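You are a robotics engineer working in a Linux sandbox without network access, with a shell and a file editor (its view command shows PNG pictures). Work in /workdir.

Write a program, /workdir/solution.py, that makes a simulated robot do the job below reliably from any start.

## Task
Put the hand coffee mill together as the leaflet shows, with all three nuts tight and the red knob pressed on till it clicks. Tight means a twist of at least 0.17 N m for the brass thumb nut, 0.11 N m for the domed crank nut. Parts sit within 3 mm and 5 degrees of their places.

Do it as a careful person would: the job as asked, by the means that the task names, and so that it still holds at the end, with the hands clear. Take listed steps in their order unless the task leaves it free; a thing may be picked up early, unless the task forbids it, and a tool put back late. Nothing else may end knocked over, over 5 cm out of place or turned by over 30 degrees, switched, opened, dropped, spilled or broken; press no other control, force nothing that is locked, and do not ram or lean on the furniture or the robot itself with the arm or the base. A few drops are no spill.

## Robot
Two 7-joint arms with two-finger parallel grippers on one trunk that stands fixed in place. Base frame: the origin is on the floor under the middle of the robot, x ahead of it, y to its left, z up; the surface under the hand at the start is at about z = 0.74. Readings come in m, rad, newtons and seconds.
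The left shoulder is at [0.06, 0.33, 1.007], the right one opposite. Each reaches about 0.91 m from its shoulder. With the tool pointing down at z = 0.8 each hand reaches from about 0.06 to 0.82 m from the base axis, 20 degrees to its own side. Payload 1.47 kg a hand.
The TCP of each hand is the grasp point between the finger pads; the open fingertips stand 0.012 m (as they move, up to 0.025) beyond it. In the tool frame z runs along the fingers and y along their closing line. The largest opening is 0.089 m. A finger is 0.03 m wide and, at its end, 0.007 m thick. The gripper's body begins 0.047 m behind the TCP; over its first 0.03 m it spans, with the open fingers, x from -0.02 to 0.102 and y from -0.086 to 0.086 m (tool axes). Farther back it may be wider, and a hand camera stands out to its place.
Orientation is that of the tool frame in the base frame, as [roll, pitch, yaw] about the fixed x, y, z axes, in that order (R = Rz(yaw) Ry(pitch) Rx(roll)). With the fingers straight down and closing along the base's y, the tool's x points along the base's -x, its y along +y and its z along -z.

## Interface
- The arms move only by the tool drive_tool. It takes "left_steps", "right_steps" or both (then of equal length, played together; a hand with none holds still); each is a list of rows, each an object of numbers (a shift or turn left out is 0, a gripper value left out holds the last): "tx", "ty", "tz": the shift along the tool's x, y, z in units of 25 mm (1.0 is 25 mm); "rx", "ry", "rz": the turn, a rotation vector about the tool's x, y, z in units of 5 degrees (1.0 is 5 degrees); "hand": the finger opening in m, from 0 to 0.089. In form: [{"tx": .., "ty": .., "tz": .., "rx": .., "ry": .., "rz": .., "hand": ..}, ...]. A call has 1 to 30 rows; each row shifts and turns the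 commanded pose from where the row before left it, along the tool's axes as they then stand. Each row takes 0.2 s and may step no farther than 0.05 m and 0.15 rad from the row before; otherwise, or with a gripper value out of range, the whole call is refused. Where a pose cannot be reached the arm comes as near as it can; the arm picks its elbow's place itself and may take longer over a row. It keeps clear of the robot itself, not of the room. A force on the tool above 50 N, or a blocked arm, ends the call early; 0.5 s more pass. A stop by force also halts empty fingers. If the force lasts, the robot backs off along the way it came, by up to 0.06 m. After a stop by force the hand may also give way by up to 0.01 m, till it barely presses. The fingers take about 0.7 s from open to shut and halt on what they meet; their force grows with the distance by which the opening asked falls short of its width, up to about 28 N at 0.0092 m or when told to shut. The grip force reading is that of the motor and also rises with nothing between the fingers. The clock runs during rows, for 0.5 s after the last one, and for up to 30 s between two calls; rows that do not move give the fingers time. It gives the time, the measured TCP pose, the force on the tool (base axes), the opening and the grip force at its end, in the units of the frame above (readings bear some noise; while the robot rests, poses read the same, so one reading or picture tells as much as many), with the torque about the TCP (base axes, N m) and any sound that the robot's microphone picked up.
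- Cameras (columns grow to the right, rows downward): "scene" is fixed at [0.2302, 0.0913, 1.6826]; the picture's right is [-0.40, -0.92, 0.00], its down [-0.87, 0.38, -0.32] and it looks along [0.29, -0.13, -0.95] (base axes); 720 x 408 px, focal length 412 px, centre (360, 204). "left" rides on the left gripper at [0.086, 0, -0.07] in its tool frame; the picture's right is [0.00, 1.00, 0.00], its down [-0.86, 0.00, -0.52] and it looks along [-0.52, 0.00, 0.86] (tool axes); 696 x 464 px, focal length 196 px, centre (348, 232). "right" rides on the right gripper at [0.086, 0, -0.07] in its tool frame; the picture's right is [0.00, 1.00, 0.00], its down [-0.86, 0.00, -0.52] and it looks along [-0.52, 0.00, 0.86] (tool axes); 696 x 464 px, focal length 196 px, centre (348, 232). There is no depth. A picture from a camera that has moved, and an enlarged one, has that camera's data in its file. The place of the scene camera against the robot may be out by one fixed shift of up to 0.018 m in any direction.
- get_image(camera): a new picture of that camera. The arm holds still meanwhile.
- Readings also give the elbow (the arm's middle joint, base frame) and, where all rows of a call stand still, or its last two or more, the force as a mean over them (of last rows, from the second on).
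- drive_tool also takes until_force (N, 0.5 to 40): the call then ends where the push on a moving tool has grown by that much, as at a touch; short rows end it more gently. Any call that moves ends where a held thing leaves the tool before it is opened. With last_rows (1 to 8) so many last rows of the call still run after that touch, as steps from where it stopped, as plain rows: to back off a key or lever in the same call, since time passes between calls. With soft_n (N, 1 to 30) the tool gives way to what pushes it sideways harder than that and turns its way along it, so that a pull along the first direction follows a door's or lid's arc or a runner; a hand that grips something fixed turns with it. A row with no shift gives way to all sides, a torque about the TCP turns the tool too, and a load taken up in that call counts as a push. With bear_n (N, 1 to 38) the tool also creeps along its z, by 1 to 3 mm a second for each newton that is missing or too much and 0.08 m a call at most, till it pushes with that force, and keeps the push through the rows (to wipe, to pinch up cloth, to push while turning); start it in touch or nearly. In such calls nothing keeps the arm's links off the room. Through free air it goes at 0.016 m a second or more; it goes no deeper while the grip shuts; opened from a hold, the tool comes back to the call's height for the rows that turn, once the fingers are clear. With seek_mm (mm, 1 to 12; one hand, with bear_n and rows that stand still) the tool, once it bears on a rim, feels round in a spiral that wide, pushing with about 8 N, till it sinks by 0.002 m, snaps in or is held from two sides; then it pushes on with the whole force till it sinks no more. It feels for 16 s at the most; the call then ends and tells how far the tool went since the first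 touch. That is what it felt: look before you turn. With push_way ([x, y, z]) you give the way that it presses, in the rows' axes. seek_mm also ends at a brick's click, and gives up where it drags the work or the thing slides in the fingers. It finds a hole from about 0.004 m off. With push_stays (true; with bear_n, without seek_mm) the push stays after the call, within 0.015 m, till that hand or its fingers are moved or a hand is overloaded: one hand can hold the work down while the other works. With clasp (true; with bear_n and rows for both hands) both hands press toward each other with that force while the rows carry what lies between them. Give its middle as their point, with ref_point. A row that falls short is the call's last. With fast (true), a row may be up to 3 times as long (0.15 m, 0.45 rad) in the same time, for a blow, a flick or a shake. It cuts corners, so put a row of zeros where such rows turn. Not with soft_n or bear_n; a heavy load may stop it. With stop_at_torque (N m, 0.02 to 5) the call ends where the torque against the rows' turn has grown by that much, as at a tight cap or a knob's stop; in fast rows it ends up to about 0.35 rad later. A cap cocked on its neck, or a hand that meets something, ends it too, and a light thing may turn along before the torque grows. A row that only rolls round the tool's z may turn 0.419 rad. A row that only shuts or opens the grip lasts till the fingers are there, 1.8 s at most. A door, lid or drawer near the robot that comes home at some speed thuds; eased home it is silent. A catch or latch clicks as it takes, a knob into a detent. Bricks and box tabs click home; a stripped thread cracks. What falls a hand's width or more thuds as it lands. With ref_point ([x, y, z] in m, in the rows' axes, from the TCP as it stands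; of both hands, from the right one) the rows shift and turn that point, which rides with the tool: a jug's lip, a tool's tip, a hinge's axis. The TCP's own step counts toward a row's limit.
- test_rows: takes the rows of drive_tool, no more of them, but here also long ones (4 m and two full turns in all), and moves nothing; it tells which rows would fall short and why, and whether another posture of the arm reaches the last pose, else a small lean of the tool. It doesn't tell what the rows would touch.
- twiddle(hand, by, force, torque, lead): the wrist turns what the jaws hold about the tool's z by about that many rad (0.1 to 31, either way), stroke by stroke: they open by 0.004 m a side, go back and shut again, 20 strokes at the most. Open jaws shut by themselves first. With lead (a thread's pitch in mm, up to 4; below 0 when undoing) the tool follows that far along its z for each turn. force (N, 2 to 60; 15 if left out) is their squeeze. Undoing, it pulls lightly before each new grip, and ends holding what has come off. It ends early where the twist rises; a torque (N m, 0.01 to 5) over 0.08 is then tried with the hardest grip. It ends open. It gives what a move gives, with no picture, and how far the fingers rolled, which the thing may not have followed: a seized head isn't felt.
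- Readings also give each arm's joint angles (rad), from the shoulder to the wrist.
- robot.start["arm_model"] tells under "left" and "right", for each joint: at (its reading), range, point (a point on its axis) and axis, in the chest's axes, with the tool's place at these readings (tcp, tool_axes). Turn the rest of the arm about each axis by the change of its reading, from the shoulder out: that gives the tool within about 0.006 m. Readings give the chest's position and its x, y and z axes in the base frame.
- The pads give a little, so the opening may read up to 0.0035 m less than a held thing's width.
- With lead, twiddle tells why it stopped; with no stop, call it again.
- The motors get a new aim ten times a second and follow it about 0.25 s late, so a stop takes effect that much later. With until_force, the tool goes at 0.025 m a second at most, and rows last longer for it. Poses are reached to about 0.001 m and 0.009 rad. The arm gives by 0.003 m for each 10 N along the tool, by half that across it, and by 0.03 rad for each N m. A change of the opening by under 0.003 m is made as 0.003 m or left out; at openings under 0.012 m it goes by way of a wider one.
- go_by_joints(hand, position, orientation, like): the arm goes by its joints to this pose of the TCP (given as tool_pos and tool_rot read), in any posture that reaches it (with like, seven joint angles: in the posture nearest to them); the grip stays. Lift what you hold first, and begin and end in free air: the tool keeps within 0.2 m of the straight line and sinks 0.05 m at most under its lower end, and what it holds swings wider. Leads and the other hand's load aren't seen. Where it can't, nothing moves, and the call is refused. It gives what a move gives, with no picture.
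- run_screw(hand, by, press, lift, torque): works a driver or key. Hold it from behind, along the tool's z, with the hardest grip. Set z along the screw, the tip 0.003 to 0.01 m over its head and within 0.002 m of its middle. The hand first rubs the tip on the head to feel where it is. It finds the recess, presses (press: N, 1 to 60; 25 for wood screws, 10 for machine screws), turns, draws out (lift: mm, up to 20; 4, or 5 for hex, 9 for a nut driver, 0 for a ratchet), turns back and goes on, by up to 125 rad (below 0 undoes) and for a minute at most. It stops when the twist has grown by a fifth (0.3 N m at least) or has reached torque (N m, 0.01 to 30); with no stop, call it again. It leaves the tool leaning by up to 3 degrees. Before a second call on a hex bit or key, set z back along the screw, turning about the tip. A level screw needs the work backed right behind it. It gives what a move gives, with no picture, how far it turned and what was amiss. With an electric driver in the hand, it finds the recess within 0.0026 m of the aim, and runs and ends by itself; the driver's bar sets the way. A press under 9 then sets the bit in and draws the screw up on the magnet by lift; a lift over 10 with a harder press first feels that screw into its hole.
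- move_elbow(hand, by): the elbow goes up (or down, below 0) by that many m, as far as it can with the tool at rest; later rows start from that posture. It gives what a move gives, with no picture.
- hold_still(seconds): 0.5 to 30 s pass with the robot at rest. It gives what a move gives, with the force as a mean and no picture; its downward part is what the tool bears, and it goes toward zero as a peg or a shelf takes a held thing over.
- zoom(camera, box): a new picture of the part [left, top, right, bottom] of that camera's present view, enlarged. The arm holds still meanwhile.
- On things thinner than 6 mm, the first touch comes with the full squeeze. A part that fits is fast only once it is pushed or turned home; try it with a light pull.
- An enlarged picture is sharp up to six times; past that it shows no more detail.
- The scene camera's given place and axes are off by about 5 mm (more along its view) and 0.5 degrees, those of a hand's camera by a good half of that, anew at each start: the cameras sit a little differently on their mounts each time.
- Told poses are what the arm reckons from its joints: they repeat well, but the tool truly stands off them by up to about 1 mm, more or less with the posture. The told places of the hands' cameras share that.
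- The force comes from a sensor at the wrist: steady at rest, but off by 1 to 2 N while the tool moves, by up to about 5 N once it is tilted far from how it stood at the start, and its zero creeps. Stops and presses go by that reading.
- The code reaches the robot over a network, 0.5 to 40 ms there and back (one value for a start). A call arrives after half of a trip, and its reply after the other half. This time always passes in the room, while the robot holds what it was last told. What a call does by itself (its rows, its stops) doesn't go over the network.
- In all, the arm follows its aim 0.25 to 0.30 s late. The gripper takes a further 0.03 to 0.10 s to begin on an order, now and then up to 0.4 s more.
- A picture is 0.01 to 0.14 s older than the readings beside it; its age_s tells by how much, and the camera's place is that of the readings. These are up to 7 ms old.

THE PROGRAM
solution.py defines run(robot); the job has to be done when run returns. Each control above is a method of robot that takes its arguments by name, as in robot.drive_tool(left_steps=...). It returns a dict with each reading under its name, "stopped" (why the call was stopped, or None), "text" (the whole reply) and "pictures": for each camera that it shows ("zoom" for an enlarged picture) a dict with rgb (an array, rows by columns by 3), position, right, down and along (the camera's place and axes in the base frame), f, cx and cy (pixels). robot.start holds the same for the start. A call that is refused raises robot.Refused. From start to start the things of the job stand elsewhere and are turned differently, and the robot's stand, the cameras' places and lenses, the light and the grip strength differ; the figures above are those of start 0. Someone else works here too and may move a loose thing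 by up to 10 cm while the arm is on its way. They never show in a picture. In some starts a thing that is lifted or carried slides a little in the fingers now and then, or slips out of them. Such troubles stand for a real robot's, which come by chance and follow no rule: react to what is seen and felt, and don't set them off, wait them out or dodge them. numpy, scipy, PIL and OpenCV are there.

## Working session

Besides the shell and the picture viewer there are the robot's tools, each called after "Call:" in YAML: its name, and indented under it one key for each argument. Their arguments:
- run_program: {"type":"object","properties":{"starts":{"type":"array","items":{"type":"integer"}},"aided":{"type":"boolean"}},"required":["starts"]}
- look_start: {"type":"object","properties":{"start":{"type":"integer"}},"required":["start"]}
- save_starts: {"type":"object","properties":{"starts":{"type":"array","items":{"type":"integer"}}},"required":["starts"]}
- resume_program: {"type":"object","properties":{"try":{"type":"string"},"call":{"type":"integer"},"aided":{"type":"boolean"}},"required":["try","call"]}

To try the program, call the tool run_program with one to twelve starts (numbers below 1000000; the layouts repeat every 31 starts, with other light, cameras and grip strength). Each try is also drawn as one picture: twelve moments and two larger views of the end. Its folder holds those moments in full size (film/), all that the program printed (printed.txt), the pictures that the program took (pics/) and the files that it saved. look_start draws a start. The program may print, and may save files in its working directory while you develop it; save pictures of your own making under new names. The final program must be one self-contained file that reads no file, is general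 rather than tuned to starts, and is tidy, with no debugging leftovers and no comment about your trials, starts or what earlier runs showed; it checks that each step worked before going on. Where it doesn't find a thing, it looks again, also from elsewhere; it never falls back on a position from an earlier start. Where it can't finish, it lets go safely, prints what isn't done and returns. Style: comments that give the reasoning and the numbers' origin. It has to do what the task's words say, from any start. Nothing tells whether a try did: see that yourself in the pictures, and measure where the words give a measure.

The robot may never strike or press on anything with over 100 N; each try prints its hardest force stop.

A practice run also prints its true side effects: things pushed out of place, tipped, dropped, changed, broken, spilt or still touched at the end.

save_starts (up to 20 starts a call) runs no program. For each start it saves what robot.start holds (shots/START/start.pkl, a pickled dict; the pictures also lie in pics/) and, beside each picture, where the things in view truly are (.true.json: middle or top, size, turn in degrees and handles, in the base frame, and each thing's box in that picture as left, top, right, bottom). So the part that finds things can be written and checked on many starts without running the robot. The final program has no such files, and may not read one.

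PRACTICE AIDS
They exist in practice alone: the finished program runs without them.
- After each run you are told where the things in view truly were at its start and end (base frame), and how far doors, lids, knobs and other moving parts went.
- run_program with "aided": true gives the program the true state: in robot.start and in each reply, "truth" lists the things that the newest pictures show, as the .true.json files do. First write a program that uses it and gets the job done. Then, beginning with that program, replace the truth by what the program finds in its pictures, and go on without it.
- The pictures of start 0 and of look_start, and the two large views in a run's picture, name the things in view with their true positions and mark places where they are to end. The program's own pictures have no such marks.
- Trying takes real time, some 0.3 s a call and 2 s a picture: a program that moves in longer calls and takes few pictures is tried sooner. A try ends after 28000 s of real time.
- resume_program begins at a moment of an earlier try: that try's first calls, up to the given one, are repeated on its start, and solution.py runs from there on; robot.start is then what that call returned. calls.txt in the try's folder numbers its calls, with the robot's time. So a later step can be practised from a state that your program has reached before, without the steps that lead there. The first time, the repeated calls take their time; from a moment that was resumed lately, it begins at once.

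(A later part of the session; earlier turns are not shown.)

```bash
cd /workdir && ls -la . dev runs shots | head -100
```

```text
.:
total 40
drwxr-xr-x  7 agent agent 4096 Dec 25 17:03 .
drwxr-xr-x 22 root  root  4096 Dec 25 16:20 ..
drwxr-xr-x  2 agent agent 4096 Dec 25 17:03 dev
drwxr-xr-x  2 agent agent 4096 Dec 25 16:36 pics
drwxr-xr-x 11 agent agent 4096 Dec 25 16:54 runs
drwxr-xr-x 18 agent agent 4096 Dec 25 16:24 shots
-rw-r--r--  1 agent agent 6065 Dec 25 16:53 solution.py
drwxr-xr-x  3 agent agent 4096 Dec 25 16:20 start0

dev:
total 124
drwxr-xr-x 2 agent agent  4096 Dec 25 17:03 .
drwxr-xr-x 7 agent agent  4096 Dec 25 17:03 ..
-rw-r--r-- 1 agent agent  4285 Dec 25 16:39 base.py
-rw-r--r-- 1 agent agent  3129 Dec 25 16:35 cal.py
-rw-r--r-- 1 agent agent  2287 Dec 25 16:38 cal2.py
-rw-r--r-- 1 agent agent  1434 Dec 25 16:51 cal3.py
-rw-r--r-- 1 agent agent  2514 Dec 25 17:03 dbg.py
-rw-r--r-- 1 agent agent  1304 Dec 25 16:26 e1.py
-rw-r--r-- 1 agent agent   967 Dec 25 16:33 e2.py
-rw-r--r-- 1 agent agent  1585 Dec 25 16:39 e3.py
-rw-r--r-- 1 agent agent   449 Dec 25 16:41 e4.py
-rw-r--r-- 1 agent agent  1780 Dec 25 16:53 e5.py
-rw-r--r-- 1 agent agent   803 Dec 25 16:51 fing.pkl
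-rw-r--r-- 1 agent agent  5382 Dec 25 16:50 fing.py
-rw-r--r-- 1 agent agent   985 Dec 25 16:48 fing2.py
-rw-r--r-- 1 agent agent   923 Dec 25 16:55 m1.py
-rw-r--r-- 1 agent agent  1573 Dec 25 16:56 m2.py
-rw-r--r-- 1 agent agent  1001 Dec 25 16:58 m3.py
-rw-r--r-- 1 agent agent  2425 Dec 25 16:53 meas.py
-rw-r--r-- 1 agent agent   539 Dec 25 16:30 mont.py
-rw-r--r-- 1 agent agent  9709 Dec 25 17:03 p1_arm.py
-rw-r--r-- 1 agent agent 14716 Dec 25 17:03 p2_vision.py
-rw-r--r-- 1 agent agent  3297 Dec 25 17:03 p3_parts.py
-rw-r--r-- 1 agent agent  1049 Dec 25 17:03 t1.py

runs:
total 44
drwxr-xr-x 11 agent agent 4096 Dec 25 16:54 .
drwxr-xr-x  7 agent agent 4096 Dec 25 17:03 ..
drwxr-xr-x  4 agent agent 4096 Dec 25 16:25 002_start0
drwxr-xr-x  4 agent agent 4096 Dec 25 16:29 003_start0
drwxr-xr-x  4 agent agent 4096 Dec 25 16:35 004_start0
drwxr-xr-x  4 agent agent 4096 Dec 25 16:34 004_start4
drwxr-xr-x  4 agent agent 4096 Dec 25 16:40 005_start0
drwxr-xr-x  4 agent agent 4096 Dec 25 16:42 006_start31
drwxr-xr-x  4 agent agent 4096 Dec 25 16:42 006_start33
drwxr-xr-x  4 agent agent 4096 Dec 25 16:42 006_start34
drwxr-xr-x  4 agent agent 4096 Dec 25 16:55 007_start0

shots:
total 72
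drwxr-xr-x 18 agent agent 4096 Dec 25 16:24 .
drwxr-xr-x  7 agent agent 4096 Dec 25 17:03 ..
drwxr-xr-x  3 agent agent 4096 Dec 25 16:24 0
drwxr-xr-x  3 agent agent 4096 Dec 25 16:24 1
drwxr-xr-x  3 agent agent 4096 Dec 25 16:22 10
drwxr-xr-x  3 agent agent 4096 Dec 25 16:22 11
drwxr-xr-x  3 agent agent 4096 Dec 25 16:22 12
drwxr-xr-x  3 agent agent 4096 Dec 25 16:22 13
drwxr-xr-x  3 agent agent 4096 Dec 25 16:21 14
drwxr-xr-x  3 agent agent 4096 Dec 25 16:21 15
drwxr-xr-x  3 agent agent 4096 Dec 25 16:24 2
drwxr-xr-x  3 agent agent 4096 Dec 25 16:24 3
drwxr-xr-x  3 agent agent 4096 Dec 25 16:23 4
drwxr-xr-x  3 agent agent 4096 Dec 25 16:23 5
drwxr-xr-x  3 agent agent 4096 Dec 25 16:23 6
drwxr-xr-x  3 agent agent 4096 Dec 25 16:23 7
drwxr-xr-x  3 agent agent 4096 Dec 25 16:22 8
drwxr-xr-x  3 agent agent 4096 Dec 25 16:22 9
```

```bash
cd /workdir && cat dev/p1_arm.py
```

```text
"""Puts the hand coffee mill together in the order of its leaflet.

Lengths are in mm and angles in rad, in the base frame, unless a comment says otherwise.
The sizes of parts and hand were measured on enlarged, rectified camera pictures.
"""
import cv2
import numpy as np
from scipy.spatial.transform import Rotation

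deg = np.radians
BENCH = 740.0                      # height of the bench top
UP = np.array([0.0, 0.0, 1.0])


class Trouble(Exception):
    """A step did not go as planned; the text says how."""


# ---------------------------------------------------------------- geometry

def spin(vector):
    """The rotation matrix of a rotation vector."""
    return Rotation.from_rotvec(vector).as_matrix()


def spin_of(matrix):
    """The rotation vector of a rotation matrix."""
    return Rotation.from_matrix(matrix).as_rotvec()


def yawed(angle):
    return spin(UP * angle)


def heading(angle):
    return np.array([np.cos(angle), np.sin(angle), 0.0])


def wrap(angle, period=2 * np.pi):
    return (angle + period / 2) % period - period / 2


def unit(v):
    return v / np.maximum(np.linalg.norm(v, axis=-1, keepdims=True), 1e-9)


class Pose:
    """A place and an orientation; a @ b is b carried along with a."""

    def __init__(self, p, R=None):
        self.p = np.array(p, float)
        self.R = np.eye(3) if R is None else np.array(R, float)

    def __matmul__(self, other):
        return Pose(self.p + self.R @ other.p, self.R @ other.R)

    def __add__(self, shift):
        return Pose(self.p + shift, self.R)

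    def inverse(self):
        return Pose(-self.R.T @ self.p, self.R.T)

    def outward(self, points):
        return points @ self.R.T + self.p

    def inward(self, points):
        return (points - self.p) @ self.R

    def turned(self, vector, about):
        R = spin(vector)
        return Pose(about + R @ (self.p - about), R @ self.R)

    @property
    def yaw(self):
        return np.arctan2(self.R[1, 0], self.R[0, 0])

    @property
    def tilt(self):
        return np.arccos(np.clip(self.R[2, 2], -1, 1))


def attitude(azimuth, lean):
    """Tool axes with the fingers leaning from straight down toward `azimuth`.

    The camera is on the upper side, so a lean lifts it clear of the work, and the
    closing line stays level, so upright parts are gripped squarely at any lean.
    """
    return yawed(azimuth) @ spin([0, -lean, 0]) @ np.diag([1.0, -1.0, -1.0])


# ---------------------------------------------------------------- the arms

CAMERA_PITCH = deg(31.13)          # the hand camera looks this far back toward the fingers
CAMERA = Pose([86, 0, -70], np.array([[0, 1, 0],
                                      [-np.cos(CAMERA_PITCH), 0, -np.sin(CAMERA_PITCH)],
                                      [-np.sin(CAMERA_PITCH), 0, np.cos(CAMERA_PITCH)]]).T)
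WIDE_OPEN = 88.7


def tip_reach(width):
    """How far the fingertips stand beyond the TCP: they swing on links 54.7 mm long."""
    return 25 - 54.7 + np.sqrt(54.7 ** 2 - (width / 2 - 9.1) ** 2)


class Arm:
    """One arm: its latest readings, its kinematics and its plain moves."""

    def __init__(self, robot, side, start):
        self.robot, self.side = robot, side
        self.sign = 1 if side == "left" else -1
        self.camera = CAMERA       # in the tool frame, until it is calibrated
        self.read(start)
        model, chest = start["arm_model"][side], np.array(start["chest position"])
        self.q0 = np.array(model["at"])
        self.limits = np.array(model["range"])
        self.points = (np.array(model["point"]) + chest) * 1000
        self.axes = unit(np.array(model["axis"]))
        self.tool0 = Pose((np.array(model["tcp"]) + chest) * 1000, self.tool.R)

    def read(self, reply):
        get = lambda name: np.array(reply[f"{self.side}_{name}"], float)
        self.tool = Pose(get("tool_pos") * 1000, Rotation.from_euler("xyz", get("tool_rot")).as_matrix())
        self.force, self.moment = get("contact_force"), get("moment")
        self.width, self.q = float(get("width")) * 1000, get("joint angles")
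        self.stopped, self.text = reply.get("stopped"), reply.get("text", "")

    def forward(self, q):
        """Tool places, tool axes, joint points and joint axes for rows of joint angles."""
        R, t = np.tile(np.eye(3), (len(q), 1, 1)), np.zeros((len(q), 3))
        points, axes = [], []
        for point, axis, angle in zip(self.points, self.axes, (q - self.q0).T):
            points.append(R @ point + t)
            axes.append(R @ axis)
            R = R @ spin(axis * angle[:, None])
            t = points[-1] - R @ point
        return R @ self.tool0.p + t, R @ self.tool0.R, np.stack(points, 1), np.stack(axes, 1)

    def solve(self, poses, q, rounds=40):
        """Joint angles for the poses, by damped least squares from the rows of q.

        The spare freedom keeps the elbow upright (third joint near zero). Also gives how
        well each posture serves: 0 if it misses its pose or is close to a joint's end or
        to full stretch, else the Jacobian's smallest singular value.
        """
        p, R = np.array([a.p for a in poses]), np.array([a.R for a in poses])
        q = np.array(q, float)
        for i in range(rounds + 1):
            p1, R1, points, axes = self.forward(q)
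            error = np.c_[(p - p1) / 1000, 0.3 * spin_of(R @ R1.transpose(0, 2, 1))]
            J = np.concatenate([np.cross(axes, p1[:, None] - points) / 1000, 0.3 * axes], 2)
            JJ = J.transpose(0, 2, 1) @ J
            if i == rounds:
                break
            late = i >= rounds - 6
            inverse = J @ np.linalg.inv(JJ + (1e-5 if late else 3e-4) * np.eye(6))
            bias = np.zeros_like(q)
            bias[:, 2] = 0 if late else -0.3 * q[:, 2]
            step = bias + np.einsum("nij,nj->ni", inverse, error - np.einsum("nij,ni->nj", J, bias))
            step *= np.minimum(1, 0.5 / np.maximum(np.abs(step).max(1, keepdims=True), 1e-9))
            q = np.clip(q + step, self.limits[:, 0], self.limits[:, 1])
        room = np.minimum(q - self.limits[:, 0], self.limits[:, 1] - q).min(1)
        good = (np.linalg.norm(error, axis=1) < 5e-4) & (room > 0.12) & (q[:, 3] > 0.6) & (np.abs(q[:, 2]) < 1)
        return q, good * np.sqrt(np.linalg.eigvalsh(JJ)[:, 0].clip(0))

    def postures(self, poses):
        """The best joint angles for each pose, tried from several postures of the wrist."""
        wrists = [(0, 0.8, 0), (0, 0.8, 2.3), (0, 0.8, -2.3), (1.2, 0.8, -1.2), (-1.2, 0.8, 1.2), (0, -0.7, 0)]
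        seeds = []
        for pose in poses:
            x, y, _ = pose.p - 200 * pose.R[:, 2] - self.points[0]
            seeds += [(-self.sign * np.arctan2(y, x), 0.3, 0, 1.8, *wrist) for wrist in wrists]
        q, merit = self.solve([pose for pose in poses for _ in wrists], seeds)
        rank = np.where(merit > 0, merit - 0.012 * np.abs(q[:, 4]) - 0.003 * np.abs(q[:, 6]), -1)
        best = rank.reshape(len(poses), -1).argmax(1) + len(wrists) * np.arange(len(poses))
        return q[best], merit[best]

    def rows(self, poses, start=None):
        """Rows of drive_tool that lead through the poses (units: 25 mm and 5 degrees)."""
        rows, last = [], start or self.tool
        for pose in poses:
            step = last.inverse() @ pose
            values = np.r_[step.p / 25, spin_of(step.R) / deg(5)]
            rows.append(dict(zip(("tx", "ty", "tz", "rx", "ry", "rz"), map(float, values))))
            last = pose
        return rows

    def drive(self, rows, **options):
        self.read(self.robot.drive_tool(**{self.side + "_steps": rows}, **options))

    def move(self, goal, step=35.0, width=None, **options):
        """Goes straight to the goal in rows of at most `step`; a stop ends the move."""
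        start = self.tool
        shift, turn = goal.p - start.p, spin_of(goal.R @ start.R.T)
        n = int(max(np.linalg.norm(shift) / step, np.linalg.norm(turn) / 0.13)) + 1
        rows = self.rows([Pose(start.p + shift * k, spin(turn * k) @ start.R) for k in np.arange(1, n + 1) / n])
        if width is not None:
            rows[0]["hand"] = min(width, WIDE_OPEN) / 1000
        for i in range(0, n, 30):
            self.drive(rows[i:i + 30], **options)
            if self.stopped:
                break

    def trim(self, goal, point, within=0.25):
        """Takes out what a move left over, until the tool's `point` is where the goal has it."""
        for _ in range(3):
            off = np.linalg.norm(self.tool.outward(point) - goal.outward(point))
            if off < within and np.linalg.norm(spin_of(goal.R @ self.tool.R.T)) < 0.006:
                break
            self.move(goal)

    def swing(self, goal, q):
        angles = Rotation.from_matrix(goal.R).as_euler("xyz")
        self.read(self.robot.go_by_joints(hand=self.side, position=(goal.p / 1000).tolist(),
                                          orientation=angles.tolist(), like=list(map(float, q))))

    def grip(self, width):
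        self.drive([{"hand": min(width, WIDE_OPEN) / 1000}])

    def picture(self, box):
        return View(self.robot.zoom(camera=self.side, box=box)["pictures"]["zoom"], self)

    def look(self, centre, radius):
        """An enlarged picture that holds a ball of this radius round `centre`."""
        x, y, z = (self.tool @ self.camera).inward(np.asarray(centre, float))
        half = int(np.clip(196 * radius * (x * x + y * y + z * z) / max(z, 20) ** 3, 39, 232))
        u = int(np.clip(348 + 196 * x / z, 1.5 * half, 696 - 1.5 * half))
        v = int(np.clip(232 + 196 * y / z, half, 464 - half))
        return self.picture([max(0, u - 3 * half // 2), v - half, min(696, u + 3 * half // 2), v + half])
```

```bash
cd /workdir && cat dev/p2_vision.py dev/p3_parts.py dev/dbg.py
```

```text
# ---------------------------------------------------------------- pictures

def hand_blocks(width):
    """The hand as boxes (low corner, high corner) in the tool frame, fingers first."""
    h, tip = width / 2, tip_reach(width)
    finger = [((-15.5, h, tip - 18), (15.5, h + 7, tip + 1)),
              ((-15.5, h, tip - 38), (15.5, h + 12, tip - 18)),
              ((-19, h, tip - 52), (19, h + 22, tip - 38)),
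              ((-19, h, -80), (19, h + 42, tip - 52))]
    mirrored = [((a[0], -b[1], a[2]), (b[0], -a[1], b[2])) for a, b in finger]
    body = [((-31, -53, -90), (31, 53, -47)), ((-38, -50, -150), (38, 50, -90)),
            ((-72, -28, -128), (-38, 28, -78))]
    return np.array(finger + mirrored + body, float)


class View:
    """A picture of a hand camera, with the place of the hand as it was taken."""

    def __init__(self, picture, arm):
        self.rgb, self.f = picture["rgb"], picture["f"]
        self.centre = np.array([picture["cx"], picture["cy"]]) - 0.5     # pixel indices
        self.tool, self.width, self.eye = arm.tool, arm.width, arm.tool @ arm.camera
        # In the logarithm an edge is as strong in the arm's shadow as in full light.
        self.log = cv2.GaussianBlur(np.log(self.rgb.astype(np.float32) + 12), (0, 0), 0.9)

    def project(self, points, eye=None):
        v = (eye or self.eye).inward(points)
        return self.centre + self.f * v[..., :2] / np.maximum(v[..., 2:], 1)

    def sample(self, uv, image=None):
        uv = uv.astype(np.float32)
        return cv2.remap(self.log if image is None else image, uv[..., 0], uv[..., 1],
                         cv2.INTER_LINEAR, borderMode=cv2.BORDER_REPLICATE)

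    def shows(self, points):
        """Which points lie in the picture and not behind the hand."""
        uv = self.project(points)
        seen = ((uv > 4) & (uv < np.array(self.rgb.shape[1::-1]) - 5)).all(1)
        eye = self.tool.inward(self.eye.p)
        ray = self.tool.inward(points) - eye + 1e-6
        for low, high in hand_blocks(self.width + 1)[:9]:
            a, b = (low - [1, 0, 0] - eye) / ray, (high + [1, 0, 1] - eye) / ray
            enter, leave = np.minimum(a, b).max(1), np.maximum(a, b).min(1)
            seen &= (enter > leave) | (enter > 1) | (leave < 0)
        return seen

    def normals(self, points, tangents, eye=None):
        """Pixels of edge points, and the unit normals of the edges there."""
        uv = self.project(points, eye)
        along = unit(self.project(points + 0.05 * tangents, eye) - uv)
        return uv, np.c_[-along[:, 1], along[:, 0]]

    def nearest_edges(self, uv, normals, reach, rising=False):
        """Offset (pixels) and strength of the best edge within `reach` along each normal."""
        steps = np.arange(-int(2 * reach) - 2, int(2 * reach) + 3) / 2
        cut = self.sample(uv[:, None] + steps[None, :, None] * normals[:, None])
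        slope = cut[:, 2:] - cut[:, :-2]
        slope = slope.mean(2).clip(0) if rising else np.sqrt((slope ** 2).mean(2))
        peak = (slope[:, 1:-1] >= slope[:, :-2]) & (slope[:, 1:-1] > slope[:, 2:])
        # Near edges are preferred, so that a strong neighbour does not draw the model off.
        k = (np.sqrt(slope[:, 1:-1]) * peak * np.exp(-0.7 * (steps[2:-2] / reach) ** 2)).argmax(1)
        i = np.arange(len(uv))
        before, at, after = slope[i, k], slope[i, k + 1], slope[i, k + 2]
        shift = (0.25 * (before - after) / np.minimum(before - 2 * at + after, -1e-6)).clip(-0.5, 0.5)
        return steps[k + 2] + shift, at * peak[i, k]

    def flat(self, centre, half, pitch, image=None):
        """The picture laid flat on the level plane through `centre`: rows along x, columns along y."""
        ticks = np.arange(-round(half / pitch), round(half / pitch) + 1) * pitch
        grid = np.stack(np.meshgrid(ticks, ticks, [0.0], indexing="ij"), -1)[:, :, 0] + centre
        return self.sample(self.project(grid), image), grid


def robust_step(J, residuals, weights, scale, pull, widths):
    """One Gauss-Newton step with Cauchy weights and a prior that pulls by `pull`."""
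    w = weights / (1 + (residuals / scale) ** 2)
    prior = 1 / np.square(widths)
    return np.linalg.solve(J.T @ (J * w[:, None]) + np.diag(prior), J.T @ (w * residuals) + prior * pull)


# ---------------------------------------------------------------- camera calibration

def finger_outline(width):
    """Points, tangents and outward directions on the edges that the hand shows its camera."""
    h, tip = width / 2, tip_reach(width)
    lines = [((15, h + 2.8, tip), (15, h + 6.2, tip), (0, 0, 1), 6),                # tip
             ((15, h + 7, tip - 1.5), (15, h + 7, tip - 15.5), (0, 1, 0), 12),      # back, thin part
             ((15, h + 11.55, tip - 20), (15, h + 11.55, tip - 32), (0, 1, 0), 12),  # back, thick part
             ((9, h, tip + 1.2), (-9, h, tip + 1.2), (0, -1, 0), 12),               # end of the pad
             ((-15.5, h, tip - 5), (-15.5, h, tip - 30), (0, -1, 0), 14)]           # far side of the pad
    if width < 60:
        lines.append(((15, h + 9, tip - 18), (15, h + 10.8, tip - 18), (0, 0, 1), 6))   # step in the back
    if width < 30:
        lines.append(((29.9, h + 4, -47), (29.9, h + 14, -47), (-1, 0, 0), 16))     # rim of the white body
    rows = [np.c_[np.linspace(a, b, n), np.tile(unit(np.subtract(b, a)), (n, 1)), np.tile(out, (n, 1))]
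            for a, b, out, n in lines]
    rows = np.vstack(rows)
    rows = np.vstack([rows, rows * np.tile([1, -1, 1], 3)])
    return rows[:, :3], rows[:, 3:6], rows[:, 6:]


def camera_from_fingers(views):
    """The camera's true pose in the tool frame, and the share of finger edges that agree.

    The mount is off by several mm, far more than the fits allow. The black fingers stand at
    known places in the tool frame, right where parts are held, so they make the best gauge.
    """
    outlines = [finger_outline(view.width) for view in views]
    mount = lambda x: Pose(CAMERA.p + CAMERA.R @ x[:3], CAMERA.R @ spin(x[3:]))

    # A first guess: the shift that puts dark just inside the outline and light just outside.
    shifts = np.mgrid[-9:9.1:0.6, -9:9.1:0.6, -12:12.1:2].reshape(3, -1).T
    score = np.zeros(len(shifts))
    for view, (points, _, out) in zip(views, outlines):
        grey = cv2.GaussianBlur(view.log.mean(2), (0, 0), 2)
        keep = points[:, 2] > -40
        light, dark = (view.sample(view.project(side[None] - (shifts @ CAMERA.R.T)[:, None], CAMERA), grey)
                       for side in ((points + 0.8 * out)[keep], (points - 0.8 * out)[keep]))
        score += (light - dark).clip(-0.3, 0.3).sum(1)
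    x = np.r_[shifts[score.argmax()], 0, 0, 0]

    nudges = np.diag([0.01] * 3 + [1e-4] * 3)
    for reach in (10, 10, 7, 5, 4, 3, 3, 2, 2):
        J, offsets, weights = [], [], []
        for view, (points, tangents, out) in zip(views, outlines):
            uv, n = view.normals(points, tangents, mount(x))
            n *= np.sign(((view.project(points + 0.1 * out, mount(x)) - uv) * n).sum(1))[:, None]
            offset, strength = view.nearest_edges(uv, n, reach, rising=True)
            J.append(np.array([((view.project(points, mount(x + d)) - uv) * n).sum(1) / d.sum() for d in nudges]).T)
            offsets.append(offset)
            weights.append(strength > 0.04)
        offsets, weights = np.concatenate(offsets), np.concatenate(weights)
        x += robust_step(np.vstack(J), offsets, weights, reach / 3, -x, [4, 4, 8, 0.01, 0.01, 0.01])
    return mount(x), np.mean(weights & (np.abs(offsets) < 0.8))


# ---------------------------------------------------------------- shapes and their fitting

class Turned:
    """A turned piece: a closed profile of (radius, height) about an upright axis at `at`.

    `rims` are the corners whose circles show as edges; `flanks` are the corners from which a
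    straight side runs to the next corner and shows as an outline.
    """

    def __init__(self, profile, rims, flanks=(), at=(0, 0, 0)):
        self.profile, self.rims, self.flanks = np.array(profile, float), rims, flanks
        self.at = np.array(at, float)
        self.low = self.profile[:, 1].min()
        cells = np.round((self.profile - [0, self.low]) * 10).astype(np.int32)
        solid = np.zeros(cells.max(0)[::-1] + 4, np.uint8)
        cv2.fillPoly(solid, [cells + [0, 1]], 1)
        self.solid = cv2.erode(solid, np.ones((3, 3), np.uint8)) > 0      # cells of 0.1 mm

    def holds(self, points):
        d = points - self.at
        i = np.round((d[..., 2] - self.low) * 10 + 1).astype(int).clip(0, self.solid.shape[0] - 1)
        j = np.round(np.hypot(d[..., 0], d[..., 1]) * 10).astype(int).clip(0, self.solid.shape[1] - 1)
        return self.solid[i, j]

    def edges(self, eye):
        eye = eye - self.at
        points, tangents = [np.zeros((0, 3))], [np.zeros((0, 3))]
        for r, z in self.profile[list(self.rims)]:
            a = np.linspace(0, 2 * np.pi, int(np.clip(5 * r, 24, 90)), endpoint=False)
            points.append(np.c_[r * np.cos(a), r * np.sin(a), np.full_like(a, z)])
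            tangents.append(np.c_[-np.sin(a), np.cos(a), np.zeros_like(a)])
        for k in self.flanks:
            (r0, z0), (r1, z1) = self.profile[k], self.profile[k + 1]
            # The outline lies where the surface's normal is square to the line of sight.
            cosine = (r0 + (eye[2] - z0) * (r1 - r0) / (z1 - z0)) / max(np.hypot(*eye[:2]), 1e-6)
            if abs(cosine) < 0.9:
                for a in np.arctan2(eye[1], eye[0]) + np.arccos(cosine) * np.array([1, -1]):
                    ends = r0 * heading(a) + z0 * UP, r1 * heading(a) + z1 * UP
                    line = np.linspace(*ends, int(np.clip(abs(z1 - z0), 6, 30)))[1:-1]
                    points.append(line)
                    tangents.append(np.tile(unit(ends[1] - ends[0]), (len(line), 1)))
        return np.vstack(points) + self.at, np.vstack(tangents)


class Block:
    """A box-shaped piece that hides what lies behind or in it."""

    def __init__(self, low, high):
        self.low, self.high = np.array(low) + 0.15, np.array(high) - 0.15

    def holds(self, points):
        return ((points > self.low) & (points < self.high)).all(-1)

    def edges(self, eye):
        return np.zeros((0, 3)), np.zeros((0, 3))


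class Lines:
    """Straight edges, each given by its two ends."""

    def __init__(self, *lines):
        runs = [np.linspace(a, b, int(np.clip(np.linalg.norm(np.subtract(a, b)) / 2, 6, 30)))[1:-1] for a, b in lines]
        self.points = np.vstack(runs)
        self.tangents = np.vstack([np.tile(unit(run[-1] - run[0]), (len(run), 1)) for run in runs])

    def holds(self, points):
        return np.zeros(points.shape[:-1], bool)

    def edges(self, eye):
        return self.points, self.tangents


def visible_edges(shape, eye):
    """The edge points of a shape (a list of pieces) that an eye sees, all in the shape's frame."""
    points, tangents = map(np.vstack, zip(*(piece.edges(eye) for piece in shape)))
    sight = points[:, None] + unit(eye - points)[:, None] * np.geomspace(0.6, 130, 70)[:, None]
    free = ~np.any([piece.holds(sight).any(1) for piece in shape], 0)
    return points[free], tangents[free]


def edges_in(view, shape, pose):
    points, tangents = visible_edges(shape, pose.inward(view.eye.p))
    points, tangents = pose.outward(points), tangents @ pose.R.T
    seen = view.shows(points)
    return points[seen], tangents[seen]


def slide_search(view, shape, pose, axes, reach):
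    """The shift along two axes, up to `reach`, that lays the shape's edges best on the picture's."""
    points, tangents = edges_in(view, shape, pose)
    if len(points) < 12:
        return np.zeros(3)
    pitch = max(0.4, reach / 22)
    scale = view.f / view.eye.inward(points)[:, 2].mean()             # pixels per mm
    smooth = cv2.GaussianBlur(view.log, (0, 0), max(0.7 * pitch * scale, 0.8))
    gx, gy = cv2.Sobel(smooth, -1, 1, 0), cv2.Sobel(smooth, -1, 0, 1)
    # The gradient with its angle doubled: the same for light-to-dark and dark-to-light.
    field = np.dstack([(gx * gx - gy * gy).mean(2), (2 * gx * gy).mean(2)])
    size = np.linalg.norm(field, axis=2, keepdims=True)
    field /= size + 3 * np.median(size) + 1e-6
    uv, n = view.normals(points, tangents)
    doubled = np.c_[n[:, 0] ** 2 - n[:, 1] ** 2, 2 * n[:, 0] * n[:, 1]]
    ticks = np.arange(-reach, reach + 1e-6, pitch)
    shifts = np.stack(np.meshgrid(ticks, ticks), -1).reshape(-1, 2) @ axes
    score = (view.sample(view.project(points + shifts[:, None]), field) * doubled).sum(2).mean(1)
    return shifts[(score - 0.03 * np.linalg.norm(shifts, axis=1) / reach).argmax()]


def fit(views, shape, pose, widths, search=0.0, frame=np.eye(3), pivot=(0, 0, 0), first=1.2):
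    """The pose that lays the shape's edges on those in the pictures, and the share that agree.

    `widths` tells how far the pose may be off: three shifts along and three turns about the
    columns of `frame`, the turns round the shape's point `pivot`. With `search`, the shifts
    along the first two columns are tried out that far to begin with.
    """
    if search:
        pose = pose + slide_search(views[-1], shape, pose, frame.T[:2], search)
    widths, moved, support = np.maximum(widths, 1e-6), np.zeros(6), 0.0
    for reach in np.r_[first, first, np.geomspace(first, 0.3, 6), 0.3]:
        about = pose.outward(np.array(pivot, float))
        J, offsets, weights = [], [], []
        for view in views:
            points, tangents = edges_in(view, shape, pose)
            if len(points) < 12:
                continue
            scale = view.f / view.eye.inward(points)[:, 2].mean()
            uv, n = view.normals(points, tangents)
            offset, strength = view.nearest_edges(uv, n, max(reach * scale, 1.5))
            motions = [np.tile(axis, (len(points), 1)) for axis in frame.T]
            motions += [np.cross(axis, points - about) for axis in frame.T]
            J.append(np.array([((view.project(points + 1e-3 * m) - uv) * n).sum(1) for m in motions]).T * 1e3 / scale)
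            offsets.append(offset / scale)
            weights.append(np.clip(strength / 0.02 - 0.5, 0, 1))
        if not J:
            return pose, 0.0
        J, offsets, weights = np.vstack(J), np.concatenate(offsets), np.concatenate(weights)
        # Neighbouring points share their errors, so all together count as good to 0.04 mm.
        x = robust_step(J, offsets, weights / (0.04 ** 2 * len(offsets) / 2), reach / 2.5, -moved, widths)
        moved += x
        pose = pose.turned(frame @ x[3:], about) + frame @ x[:3]
        support = np.mean(weights * (np.abs(offsets) < max(0.2, 0.8 / scale)))
    return pose, support


# ---------------------------------------------------------------- the mill and its parts
# Each shape has its origin at the middle of its underside, standing as it is fitted. The mill's
# frame is on the bench under the middle of its pocket, x away from the robot.

PLATE, LID, HALF_BOX = 11.5, 84.0, 62.5      # top of the iron plate, top and half width of the box
POCKET_DEPTH, SPINDLE_FOOT = 12.0, 54.0
STUDS = np.array([[-50.0, 50, 0], [50, -50, 0]])
STUD_TOP, EAR, EAR_SPAN = 103.0, 6.0, 70.7
CRANK_LENGTH = 78.0


def stud(at):
    return Turned([(0, LID), (3, LID), (3, STUD_TOP - 2), (2.2, STUD_TOP), (0, STUD_TOP)], [3], [1], at)


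def square(half, z, cut=4):
    a = half - cut
    return [((s * half, -a, z), (s * half, a, z)) for s in (1, -1)] + [((-a, s * half, z), (a, s * half, z)) for s in (1, -1)]


BOX = [Lines(*square(HALF_BOX, LID - 0.5)),
       Turned([(22.7, LID), (22.7, LID - 12), (17.5, LID - 12), (17.5, 54), (60, 54), (60, LID)], [0])]
RING = [Turned([(15.7, 0), (22, 0), (22, 23.6), (18, 24)], [0, 1, 2, 3], [1])]
SPINDLE = [Turned([(0, 0), (14, 0), (14, 18), (7, 42), (6, 42), (6, 103), (5.4, 103), (5.4, 114), (3.8, 114),
                   (3.8, 125), (2.9, 128), (0, 128)], [2, 3, 5, 10], [2, 4, 8])]
HOPPER = [Turned([(23, 0), (29, 0), (29, 49.7), (26, 50)], [2, 3], [1]),
          Turned([(8.3, 40), (12, 40), (12, 50), (8.3, 50)], [2, 3]),
          Lines(*[((s * 32, t * 9.8, EAR), (s * 68, t * 9.8, EAR)) for s in (1, -1) for t in (1, -1)]),
          *[Turned([(3.7, 0), (9.8, 0), (9.8, EAR), (3.7, EAR)], [3], at=(s * EAR_SPAN, 0, 0)) for s in (1, -1)]]
THUMB_NUT = [Turned([(3.2, 0), (8, 0), (8, 8), (12.1, 8), (12.1, 18.5), (11.6, 19), (3.4, 19)], [3, 4, 6], [3])]
BUSH = [Turned([(6.3, 0), (8, 0), (8, 8.5), (12, 8.5), (12, 22), (11, 23), (6.5, 23)], [3, 4, 6], [3])]
COVER = [Turned([(12.7, 0), (30, 0), (30, 10), (29, 11), (12.7, 11)], [1, 2, 4], [1])]
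COLLAR = [Turned([(6.4, 0), (15.7, 0), (15.7, 10), (7.2, 10), (6.4, 9.2)], [1, 2, 3])]
DOMED_NUT = [Turned([(0, 0), (9, 0), (9, 5), (12.1, 5), (12.1, 17.5), (7.4, 23), (0, 23)], [3, 4, 5], [3])]
KNOB = [Turned([(3, 0), (9, 0), (9, 17), (14, 22), (14, 33), (9, 38), (0, 38), (0, 16), (3, 16)],
               [1, 3, 4, 5], [1, 2, 3, 4])]
# The crank's origin is under its hexagonal hole; its x runs toward the knob's pin.
HEXAGON = [6.2 * heading(k * np.pi / 3) + 10 * UP for k in range(7)]
CRANK = [Turned([(5.6, 0), (12.4, 0), (12.4, 10), (5.6, 10)], [1, 2]),
         Turned([(0, 0), (11.3, 0), (11.3, 10), (3, 10), (3, 26), (2, 27), (0, 27)], [1, 2, 5], [3], (CRANK_LENGTH, 0, 0)),
         Block((9, -6, 3), (CRANK_LENGTH, 6, 10.3)),
         Lines(*[((13, s * 6, 10), (CRANK_LENGTH - 12, s * 6, 10)) for s in (1, -1)], *zip(HEXAGON, HEXAGON[1:]))]
# The drawer's origin is where tray and front meet; its x runs the way that it slides in.
TRAY, TRAY_HALF, TRAY_HIGH = 86.0, 27.5, 31.0
DRAWER = [Block((-8, -32.5, 0), (0, 32.5, 39)),
          Lines(*[((3, s * y, TRAY_HIGH), (TRAY - 3, s * y, TRAY_HIGH)) for s in (1, -1) for y in (TRAY_HALF, 24)],
                *[((x, -24, TRAY_HIGH), (x, 24, TRAY_HIGH)) for x in (TRAY, TRAY - 3.5)],
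                *[((x, -31, 38.5), (x, 31, 38.5)) for x in (0, -8)],
                *[((-8, s * 32.5, 38.5), (0, s * 32.5, 38.5)) for s in (1, -1)])]


# ---------------------------------------------------------------- development only
import pickle, time, os
np.set_printoptions(suppress=True, precision=2, linewidth=170)
_LOG = None
_N = [0]
def log(*a):
    global _LOG
    if _LOG is None: _LOG = open('log.txt', 'w')
    print(*a, file=_LOG, flush=True)
def overlay(view, items, gain=1.4):
    im = cv2.convertScaleAbs(view.rgb[..., ::-1], alpha=gain)
    for k, (shape, pose) in enumerate(items):
        for u in view.project(edges_in(view, shape, pose)[0]):
            cv2.circle(im, (int(u[0] * 16), int(u[1] * 16)), 14, ((0, 255, 0), (255, 0, 255), (255, 255, 0))[k % 3], -1, cv2.LINE_AA, 4)
    return im
def show(tag, view, *items):
    _N[0] += 1
    os.makedirs('ov', exist_ok=True)
    cv2.imwrite(f'ov/{_N[0]:03d}_{tag}.jpg', overlay(view, items), [1, 90])
    d = {k: v for k, v in view.__dict__.items() if k not in ('log', 'tool', 'eye')}
    pickle.dump((d, (view.tool.p, view.tool.R), (view.eye.p, view.eye.R), [(p.p, p.R) for s, p in items]), open(f'ov/{_N[0]:03d}_{tag}.pkl', 'wb'))
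def load_view(f):
    d, tool, eye, poses = pickle.load(open(f, 'rb'))
    v = View.__new__(View); v.__dict__.update(d); v.tool = Pose(*tool); v.eye = Pose(*eye)
    v.log = cv2.GaussianBlur(np.log(v.rgb.astype(np.float32) + 12), (0, 0), 0.9)
    return v, [Pose(*p) for p in poses]
class Spy:
    """counts calls and logs the replies"""
    def __init__(s, robot, n=0): s.r = robot; s.start = robot.start; s.Refused = robot.Refused; s.n = n; s.t0 = time.time(); s.clock = 0
    def __getattr__(s, name):
        f = getattr(s.r, name)
        def call(**kw):
            r = f(**kw); s.n += 1; s.last = r
            side = kw.get('hand') or ('left' if 'left_steps' in kw else 'right')
            if 'clock' in r and name not in ('zoom', 'get_image', 'test_rows'):
                s.clock = r['clock']
                extra = [l for l in r['text'].split('\n') if not l.startswith(('left_', 'right_', 'clock', 'chest', 'left joints', 'right joints'))]
                opts = {k: (np.round(v, 2).tolist() if k != 'hand' else v) for k, v in kw.items() if not k.endswith('steps') and k not in ('position', 'orientation', 'like', 'hand')}
                rows = kw.get(side + '_steps', [])
                log(f"   #{s.n} t{r['clock']} {side[0]} {name[:5]} {len(rows)} {opts or ''} p{np.array(r[side + '_tool_pos']) * 1000} F{r[side + '_contact_force']} M{r[side + '_moment']} w{r[side + '_width'] * 1000:.1f}", *extra)
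            return r
        return call
```

```bash
cd /workdir && cat dev/t1.py; cat dev/mont.py; ls shots/0 shots/0/pics; cat shots/0/pics/*scene.true.json | head -c 6000; ls runs/007_start0 runs/007_start0/pics | head -80
```

```text
import sys,glob,json
exec(''.join(open(f'/workdir/dev/{f}.py').read() for f in ('p1_arm','p2_vision','p3_parts','dbg')))
from PIL import Image
class A: camera=CAMERA; tool=Pose([0,0,0])
for f in sorted(glob.glob('/workdir/runs/006*/grip.pkl')):
    d=pickle.load(open(f,'rb'))
    for side in ('left','right'):
        vs=[]
        for s,w,p,_,_ in d:
            if s==side: A.width=w*1000; vs.append(View(p,A))
        for sub in (vs,vs[::2]):
            t=time.time();cam,sup=camera_from_fingers(sub)
            print(f[-16:-9],side,cam.p-CAMERA.p,spin_of(cam.R@CAMERA.R.T)*1000,round(sup,2),round(time.time()-t,2))
st=pickle.load(open('/workdir/shots/0/start.pkl','rb'))
for side,sg in (('left',1),('right',-1)):
    a=Arm(None,side,st);t=time.time()
    P=[Pose([x,sg*y,z],attitude(deg(-sg*az),deg(30))) for x,y,z in ((720,-65,970),(720,0,850),(670,100,850),(550,100,770),(380,100,770)) for az in (-90,-60,-30,0,30,60,90,135,180)]
    q,m=a.postures(P);print(time.time()-t);print((m*1000).reshape(5,-1).round(0))
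print(q[[3,4,12,13,30,31]])
import sys
from PIL import Image, ImageDraw
# mont.py out cols width files...
out,cols,w=sys.argv[1],int(sys.argv[2]),int(sys.argv[3]); fs=sys.argv[4:]
ims=[Image.open(f).convert('RGB') for f in fs]
ims=[i.resize((w,int(i.size[1]*w/i.size[0])),Image.LANCZOS) for i in ims]
h=max(i.size[1] for i in ims)
m=Image.new('RGB',(cols*w,h*((len(ims)+cols-1)//cols)))
d=ImageDraw.Draw(m)
for k,i in enumerate(ims):
    m.paste(i,((k%cols)*w,(k//cols)*h)); d.text(((k%cols)*w+3,(k//cols)*h+3),fs[k].split('/')[-1][:-4],fill=(255,255,0))
m.save(out)
shots/0:
pics
start.pkl

shots/0/pics:
000_left.json
000_left.png
000_left.true.json
000_right.json
000_right.png
000_right.true.json
000_scene.json
000_scene.png
000_scene.true.json
{"time_s": 0.0, "things": [{"name": "grounds drawer", "centre": [0.565, 0.121, 0.759], "size": [0.065, 0.111, 0.039], "yaw": -101.0, "tilt": 0, "foot_top_z": [0.74, 0.779], "box": [293, 183, 304, 232]}, {"name": "ring burr", "centre": [0.43, -0.003, 0.752], "size": [0.044, 0.044, 0.024], "yaw": 39.0, "tilt": 0, "foot_top_z": [0.74, 0.764], "box": [355, 230, 374, 251]}, {"name": "burr spindle", "centre": [0.743, -0.24, 0.816], "size": [0.028, 0.028, 0.128], "yaw": -90.0, "tilt": 0, "foot_top_z": [0.752, 0.88], "box": [395, 66, 406, 100]}, {"name": "bean hopper", "centre": [0.632, -0.179, 0.765], "size": [0.118, 0.118, 0.05], "yaw": -48.0, "tilt": 0, "foot_top_z": [0.74, 0.79], "box": [383, 116, 411, 171]}, {"name": "white bearing bush", "centre": [0.414, -0.152, 0.751], "size": [0.024, 0.024, 0.023], "yaw": -171.0, "tilt": 0, "foot_top_z": [0.74, 0.763], "box": [420, 216, 431, 227]}, {"name": "wooden hopper cover", "centre": [0.706, 0.134, 0.745], "size": [0.06, 0.06, 0.011], "yaw": -4.0, "tilt": 0, "foot_top_z": [0.74, 0.751], "box": [269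, 152, 282, 171]}, {"name": "brass spacer collar", "centre": [0.464, 0.169, 0.745], "size": [0.032, 0.032, 0.01], "yaw": 39.0, "tilt": 0, "foot_top_z": [0.74, 0.75], "box": [287, 250, 298, 261]}, {"name": "crank arm", "centre": [0.343, 0.128, 0.753], "size": [0.102, 0.025, 0.027], "yaw": -159.0, "tilt": 0, "foot_top_z": [0.74, 0.767], "box": [309, 281, 344, 317]}, {"name": "brass thumb nut", "centre": [0.544, 0.039, 0.749], "size": [0.025, 0.025, 0.019], "yaw": -114.0, "tilt": 0, "foot_top_z": [0.74, 0.759], "box": [324, 199, 335, 210]}, {"name": "brass thumb nut", "centre": [0.491, -0.143, 0.749], "size": [0.025, 0.025, 0.019], "yaw": -144.0, "tilt": 0, "foot_top_z": [0.74, 0.759], "box": [403, 190, 413, 200]}, {"name": "domed crank nut", "centre": [0.493, 0.041, 0.751], "size": [0.025, 0.025, 0.023], "yaw": -115.0, "tilt": 0, "foot_top_z": [0.74, 0.763], "box": [332, 218, 342, 229]}, {"name": "red crank knob", "centre": [0.659, -0.299, 0.754], "size": [0.028, 0.028, 0.038], "yaw": 169.0, "tilt": 90, "foot_top_z": [0.74, 0.768], "box": [428, 107, 440, 124]}, {"name": "black handwheel", "centre": [0.498, 0.248, 0.746], "size": [0.044, 0.044, 0.012], "yaw": -90.0, "tilt": 0, "foot_top_z": [0.74, 0.752]}, {"name": "black handwheel", "centre": [0.574, 0.248, 0.746], "size": [0.044, 0.044, 0.012], "yaw": -90.0, "tilt": 0, "foot_top_z": [0.74, 0.752]}, {"name": "black handwheel", "centre": [0.65, 0.248, 0.746], "size": [0.044, 0.044, 0.012], "yaw": -90.0, "tilt": 0, "foot_top_z": [0.74, 0.752]}, {"name": "coffee mill box", "centre": [0.66, -0.035, 0.791], "size": [0.15, 0.166, 0.103], "yaw": -90.0, "tilt": 0, "foot_top_z": [0.74, 0.843], "box": [301, 106, 380, 193]}]}runs/007_start0:
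calls.txt
film
film.png
log.txt
pics
printed.txt
solution.py

runs/007_start0/pics:
000_left.json
000_left.png
000_right.json
000_right.png
000_scene.json
000_scene.png
005_zoom.json
005_zoom.png
006_zoom.json
006_zoom.png
007_zoom.json
007_zoom.png
008_right.json
008_right.png
011_zoom.json
011_zoom.png
012_right.json
012_right.png
014_zoom.json
014_zoom.png
015_zoom.json
015_zoom.png
018_zoom.json
018_zoom.png
019_zoom.json
019_zoom.png
021_zoom.json
021_zoom.png
025_zoom.json
025_zoom.png
027_zoom.json
027_zoom.png
028_left.json
028_left.png
031_zoom.json
031_zoom.png
033_zoom.json
033_zoom.png
034_zoom.json
034_zoom.png
035_zoom.json
035_zoom.png
```

View /workdir/start0/pics/000_scene.png

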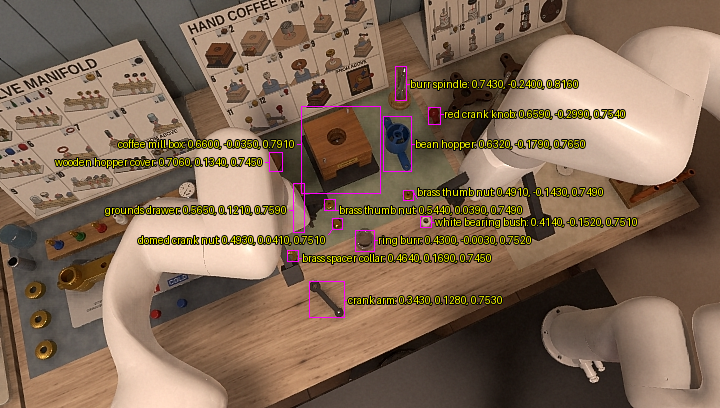

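```bash
cd /workdir && python3 dev/mont.py /tmp/m1.png 4 480 $(ls runs/007_start0/pics/*.png | grep -v '000_' | head -16) && python3 - <<'E'
import json,glob,numpy as np
for s in range(16):
    T={}
    for c in ('scene','left','right'):
        for t in json.load(open(f'shots/{s}/pics/000_{c}.true.json'))['things']:
            T[(t['name'],tuple(t['centre']))]=t
    box=[t for t in T.values() if t['name']=='coffee mill box'][0]
    b=np.array(box['centre'][:2])*1000+[10,0]
    out=[]
    for t in T.values():
        n=t['name']
        if n in('coffee mill box','black handwheel'): continue
        p=np.array(t['centre'][:2])*1000-b
        k={'grounds drawer':'Dr','ring burr':'Ri','burr spindle':'Sp','bean hopper':'Ho','white bearing bush':'Bu','wooden hopper cover':'Cv','brass spacer collar':'Cl','crank arm':'Cr','brass thumb nut':'Tn','domed crank nut':'Dn','red crank knob':'Kn'}.get(n)
        if k: out.append(f"{k}({p[0]:.0f},{p[1]:.0f}"+(f",{t['yaw']:.0f}" if k in('Dr','Cr','Kn','Ho') else '')+")")
    print(s,b,' '.join(out))
E
```

```text
0 [670. -35.] Dr(-105,156,-101) Ri(-240,32) Sp(73,-205) Ho(-38,-144,-48) Bu(-256,-117) Cv(36,169) Cl(-206,204) Cr(-327,163,-159) Tn(-126,74) Tn(-179,-108) Dn(-177,76) Kn(-11,-264,169)Traceback (most recent call last):
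  File "<stdin>", line 7, in <module>
IndexError: list index out of range
```

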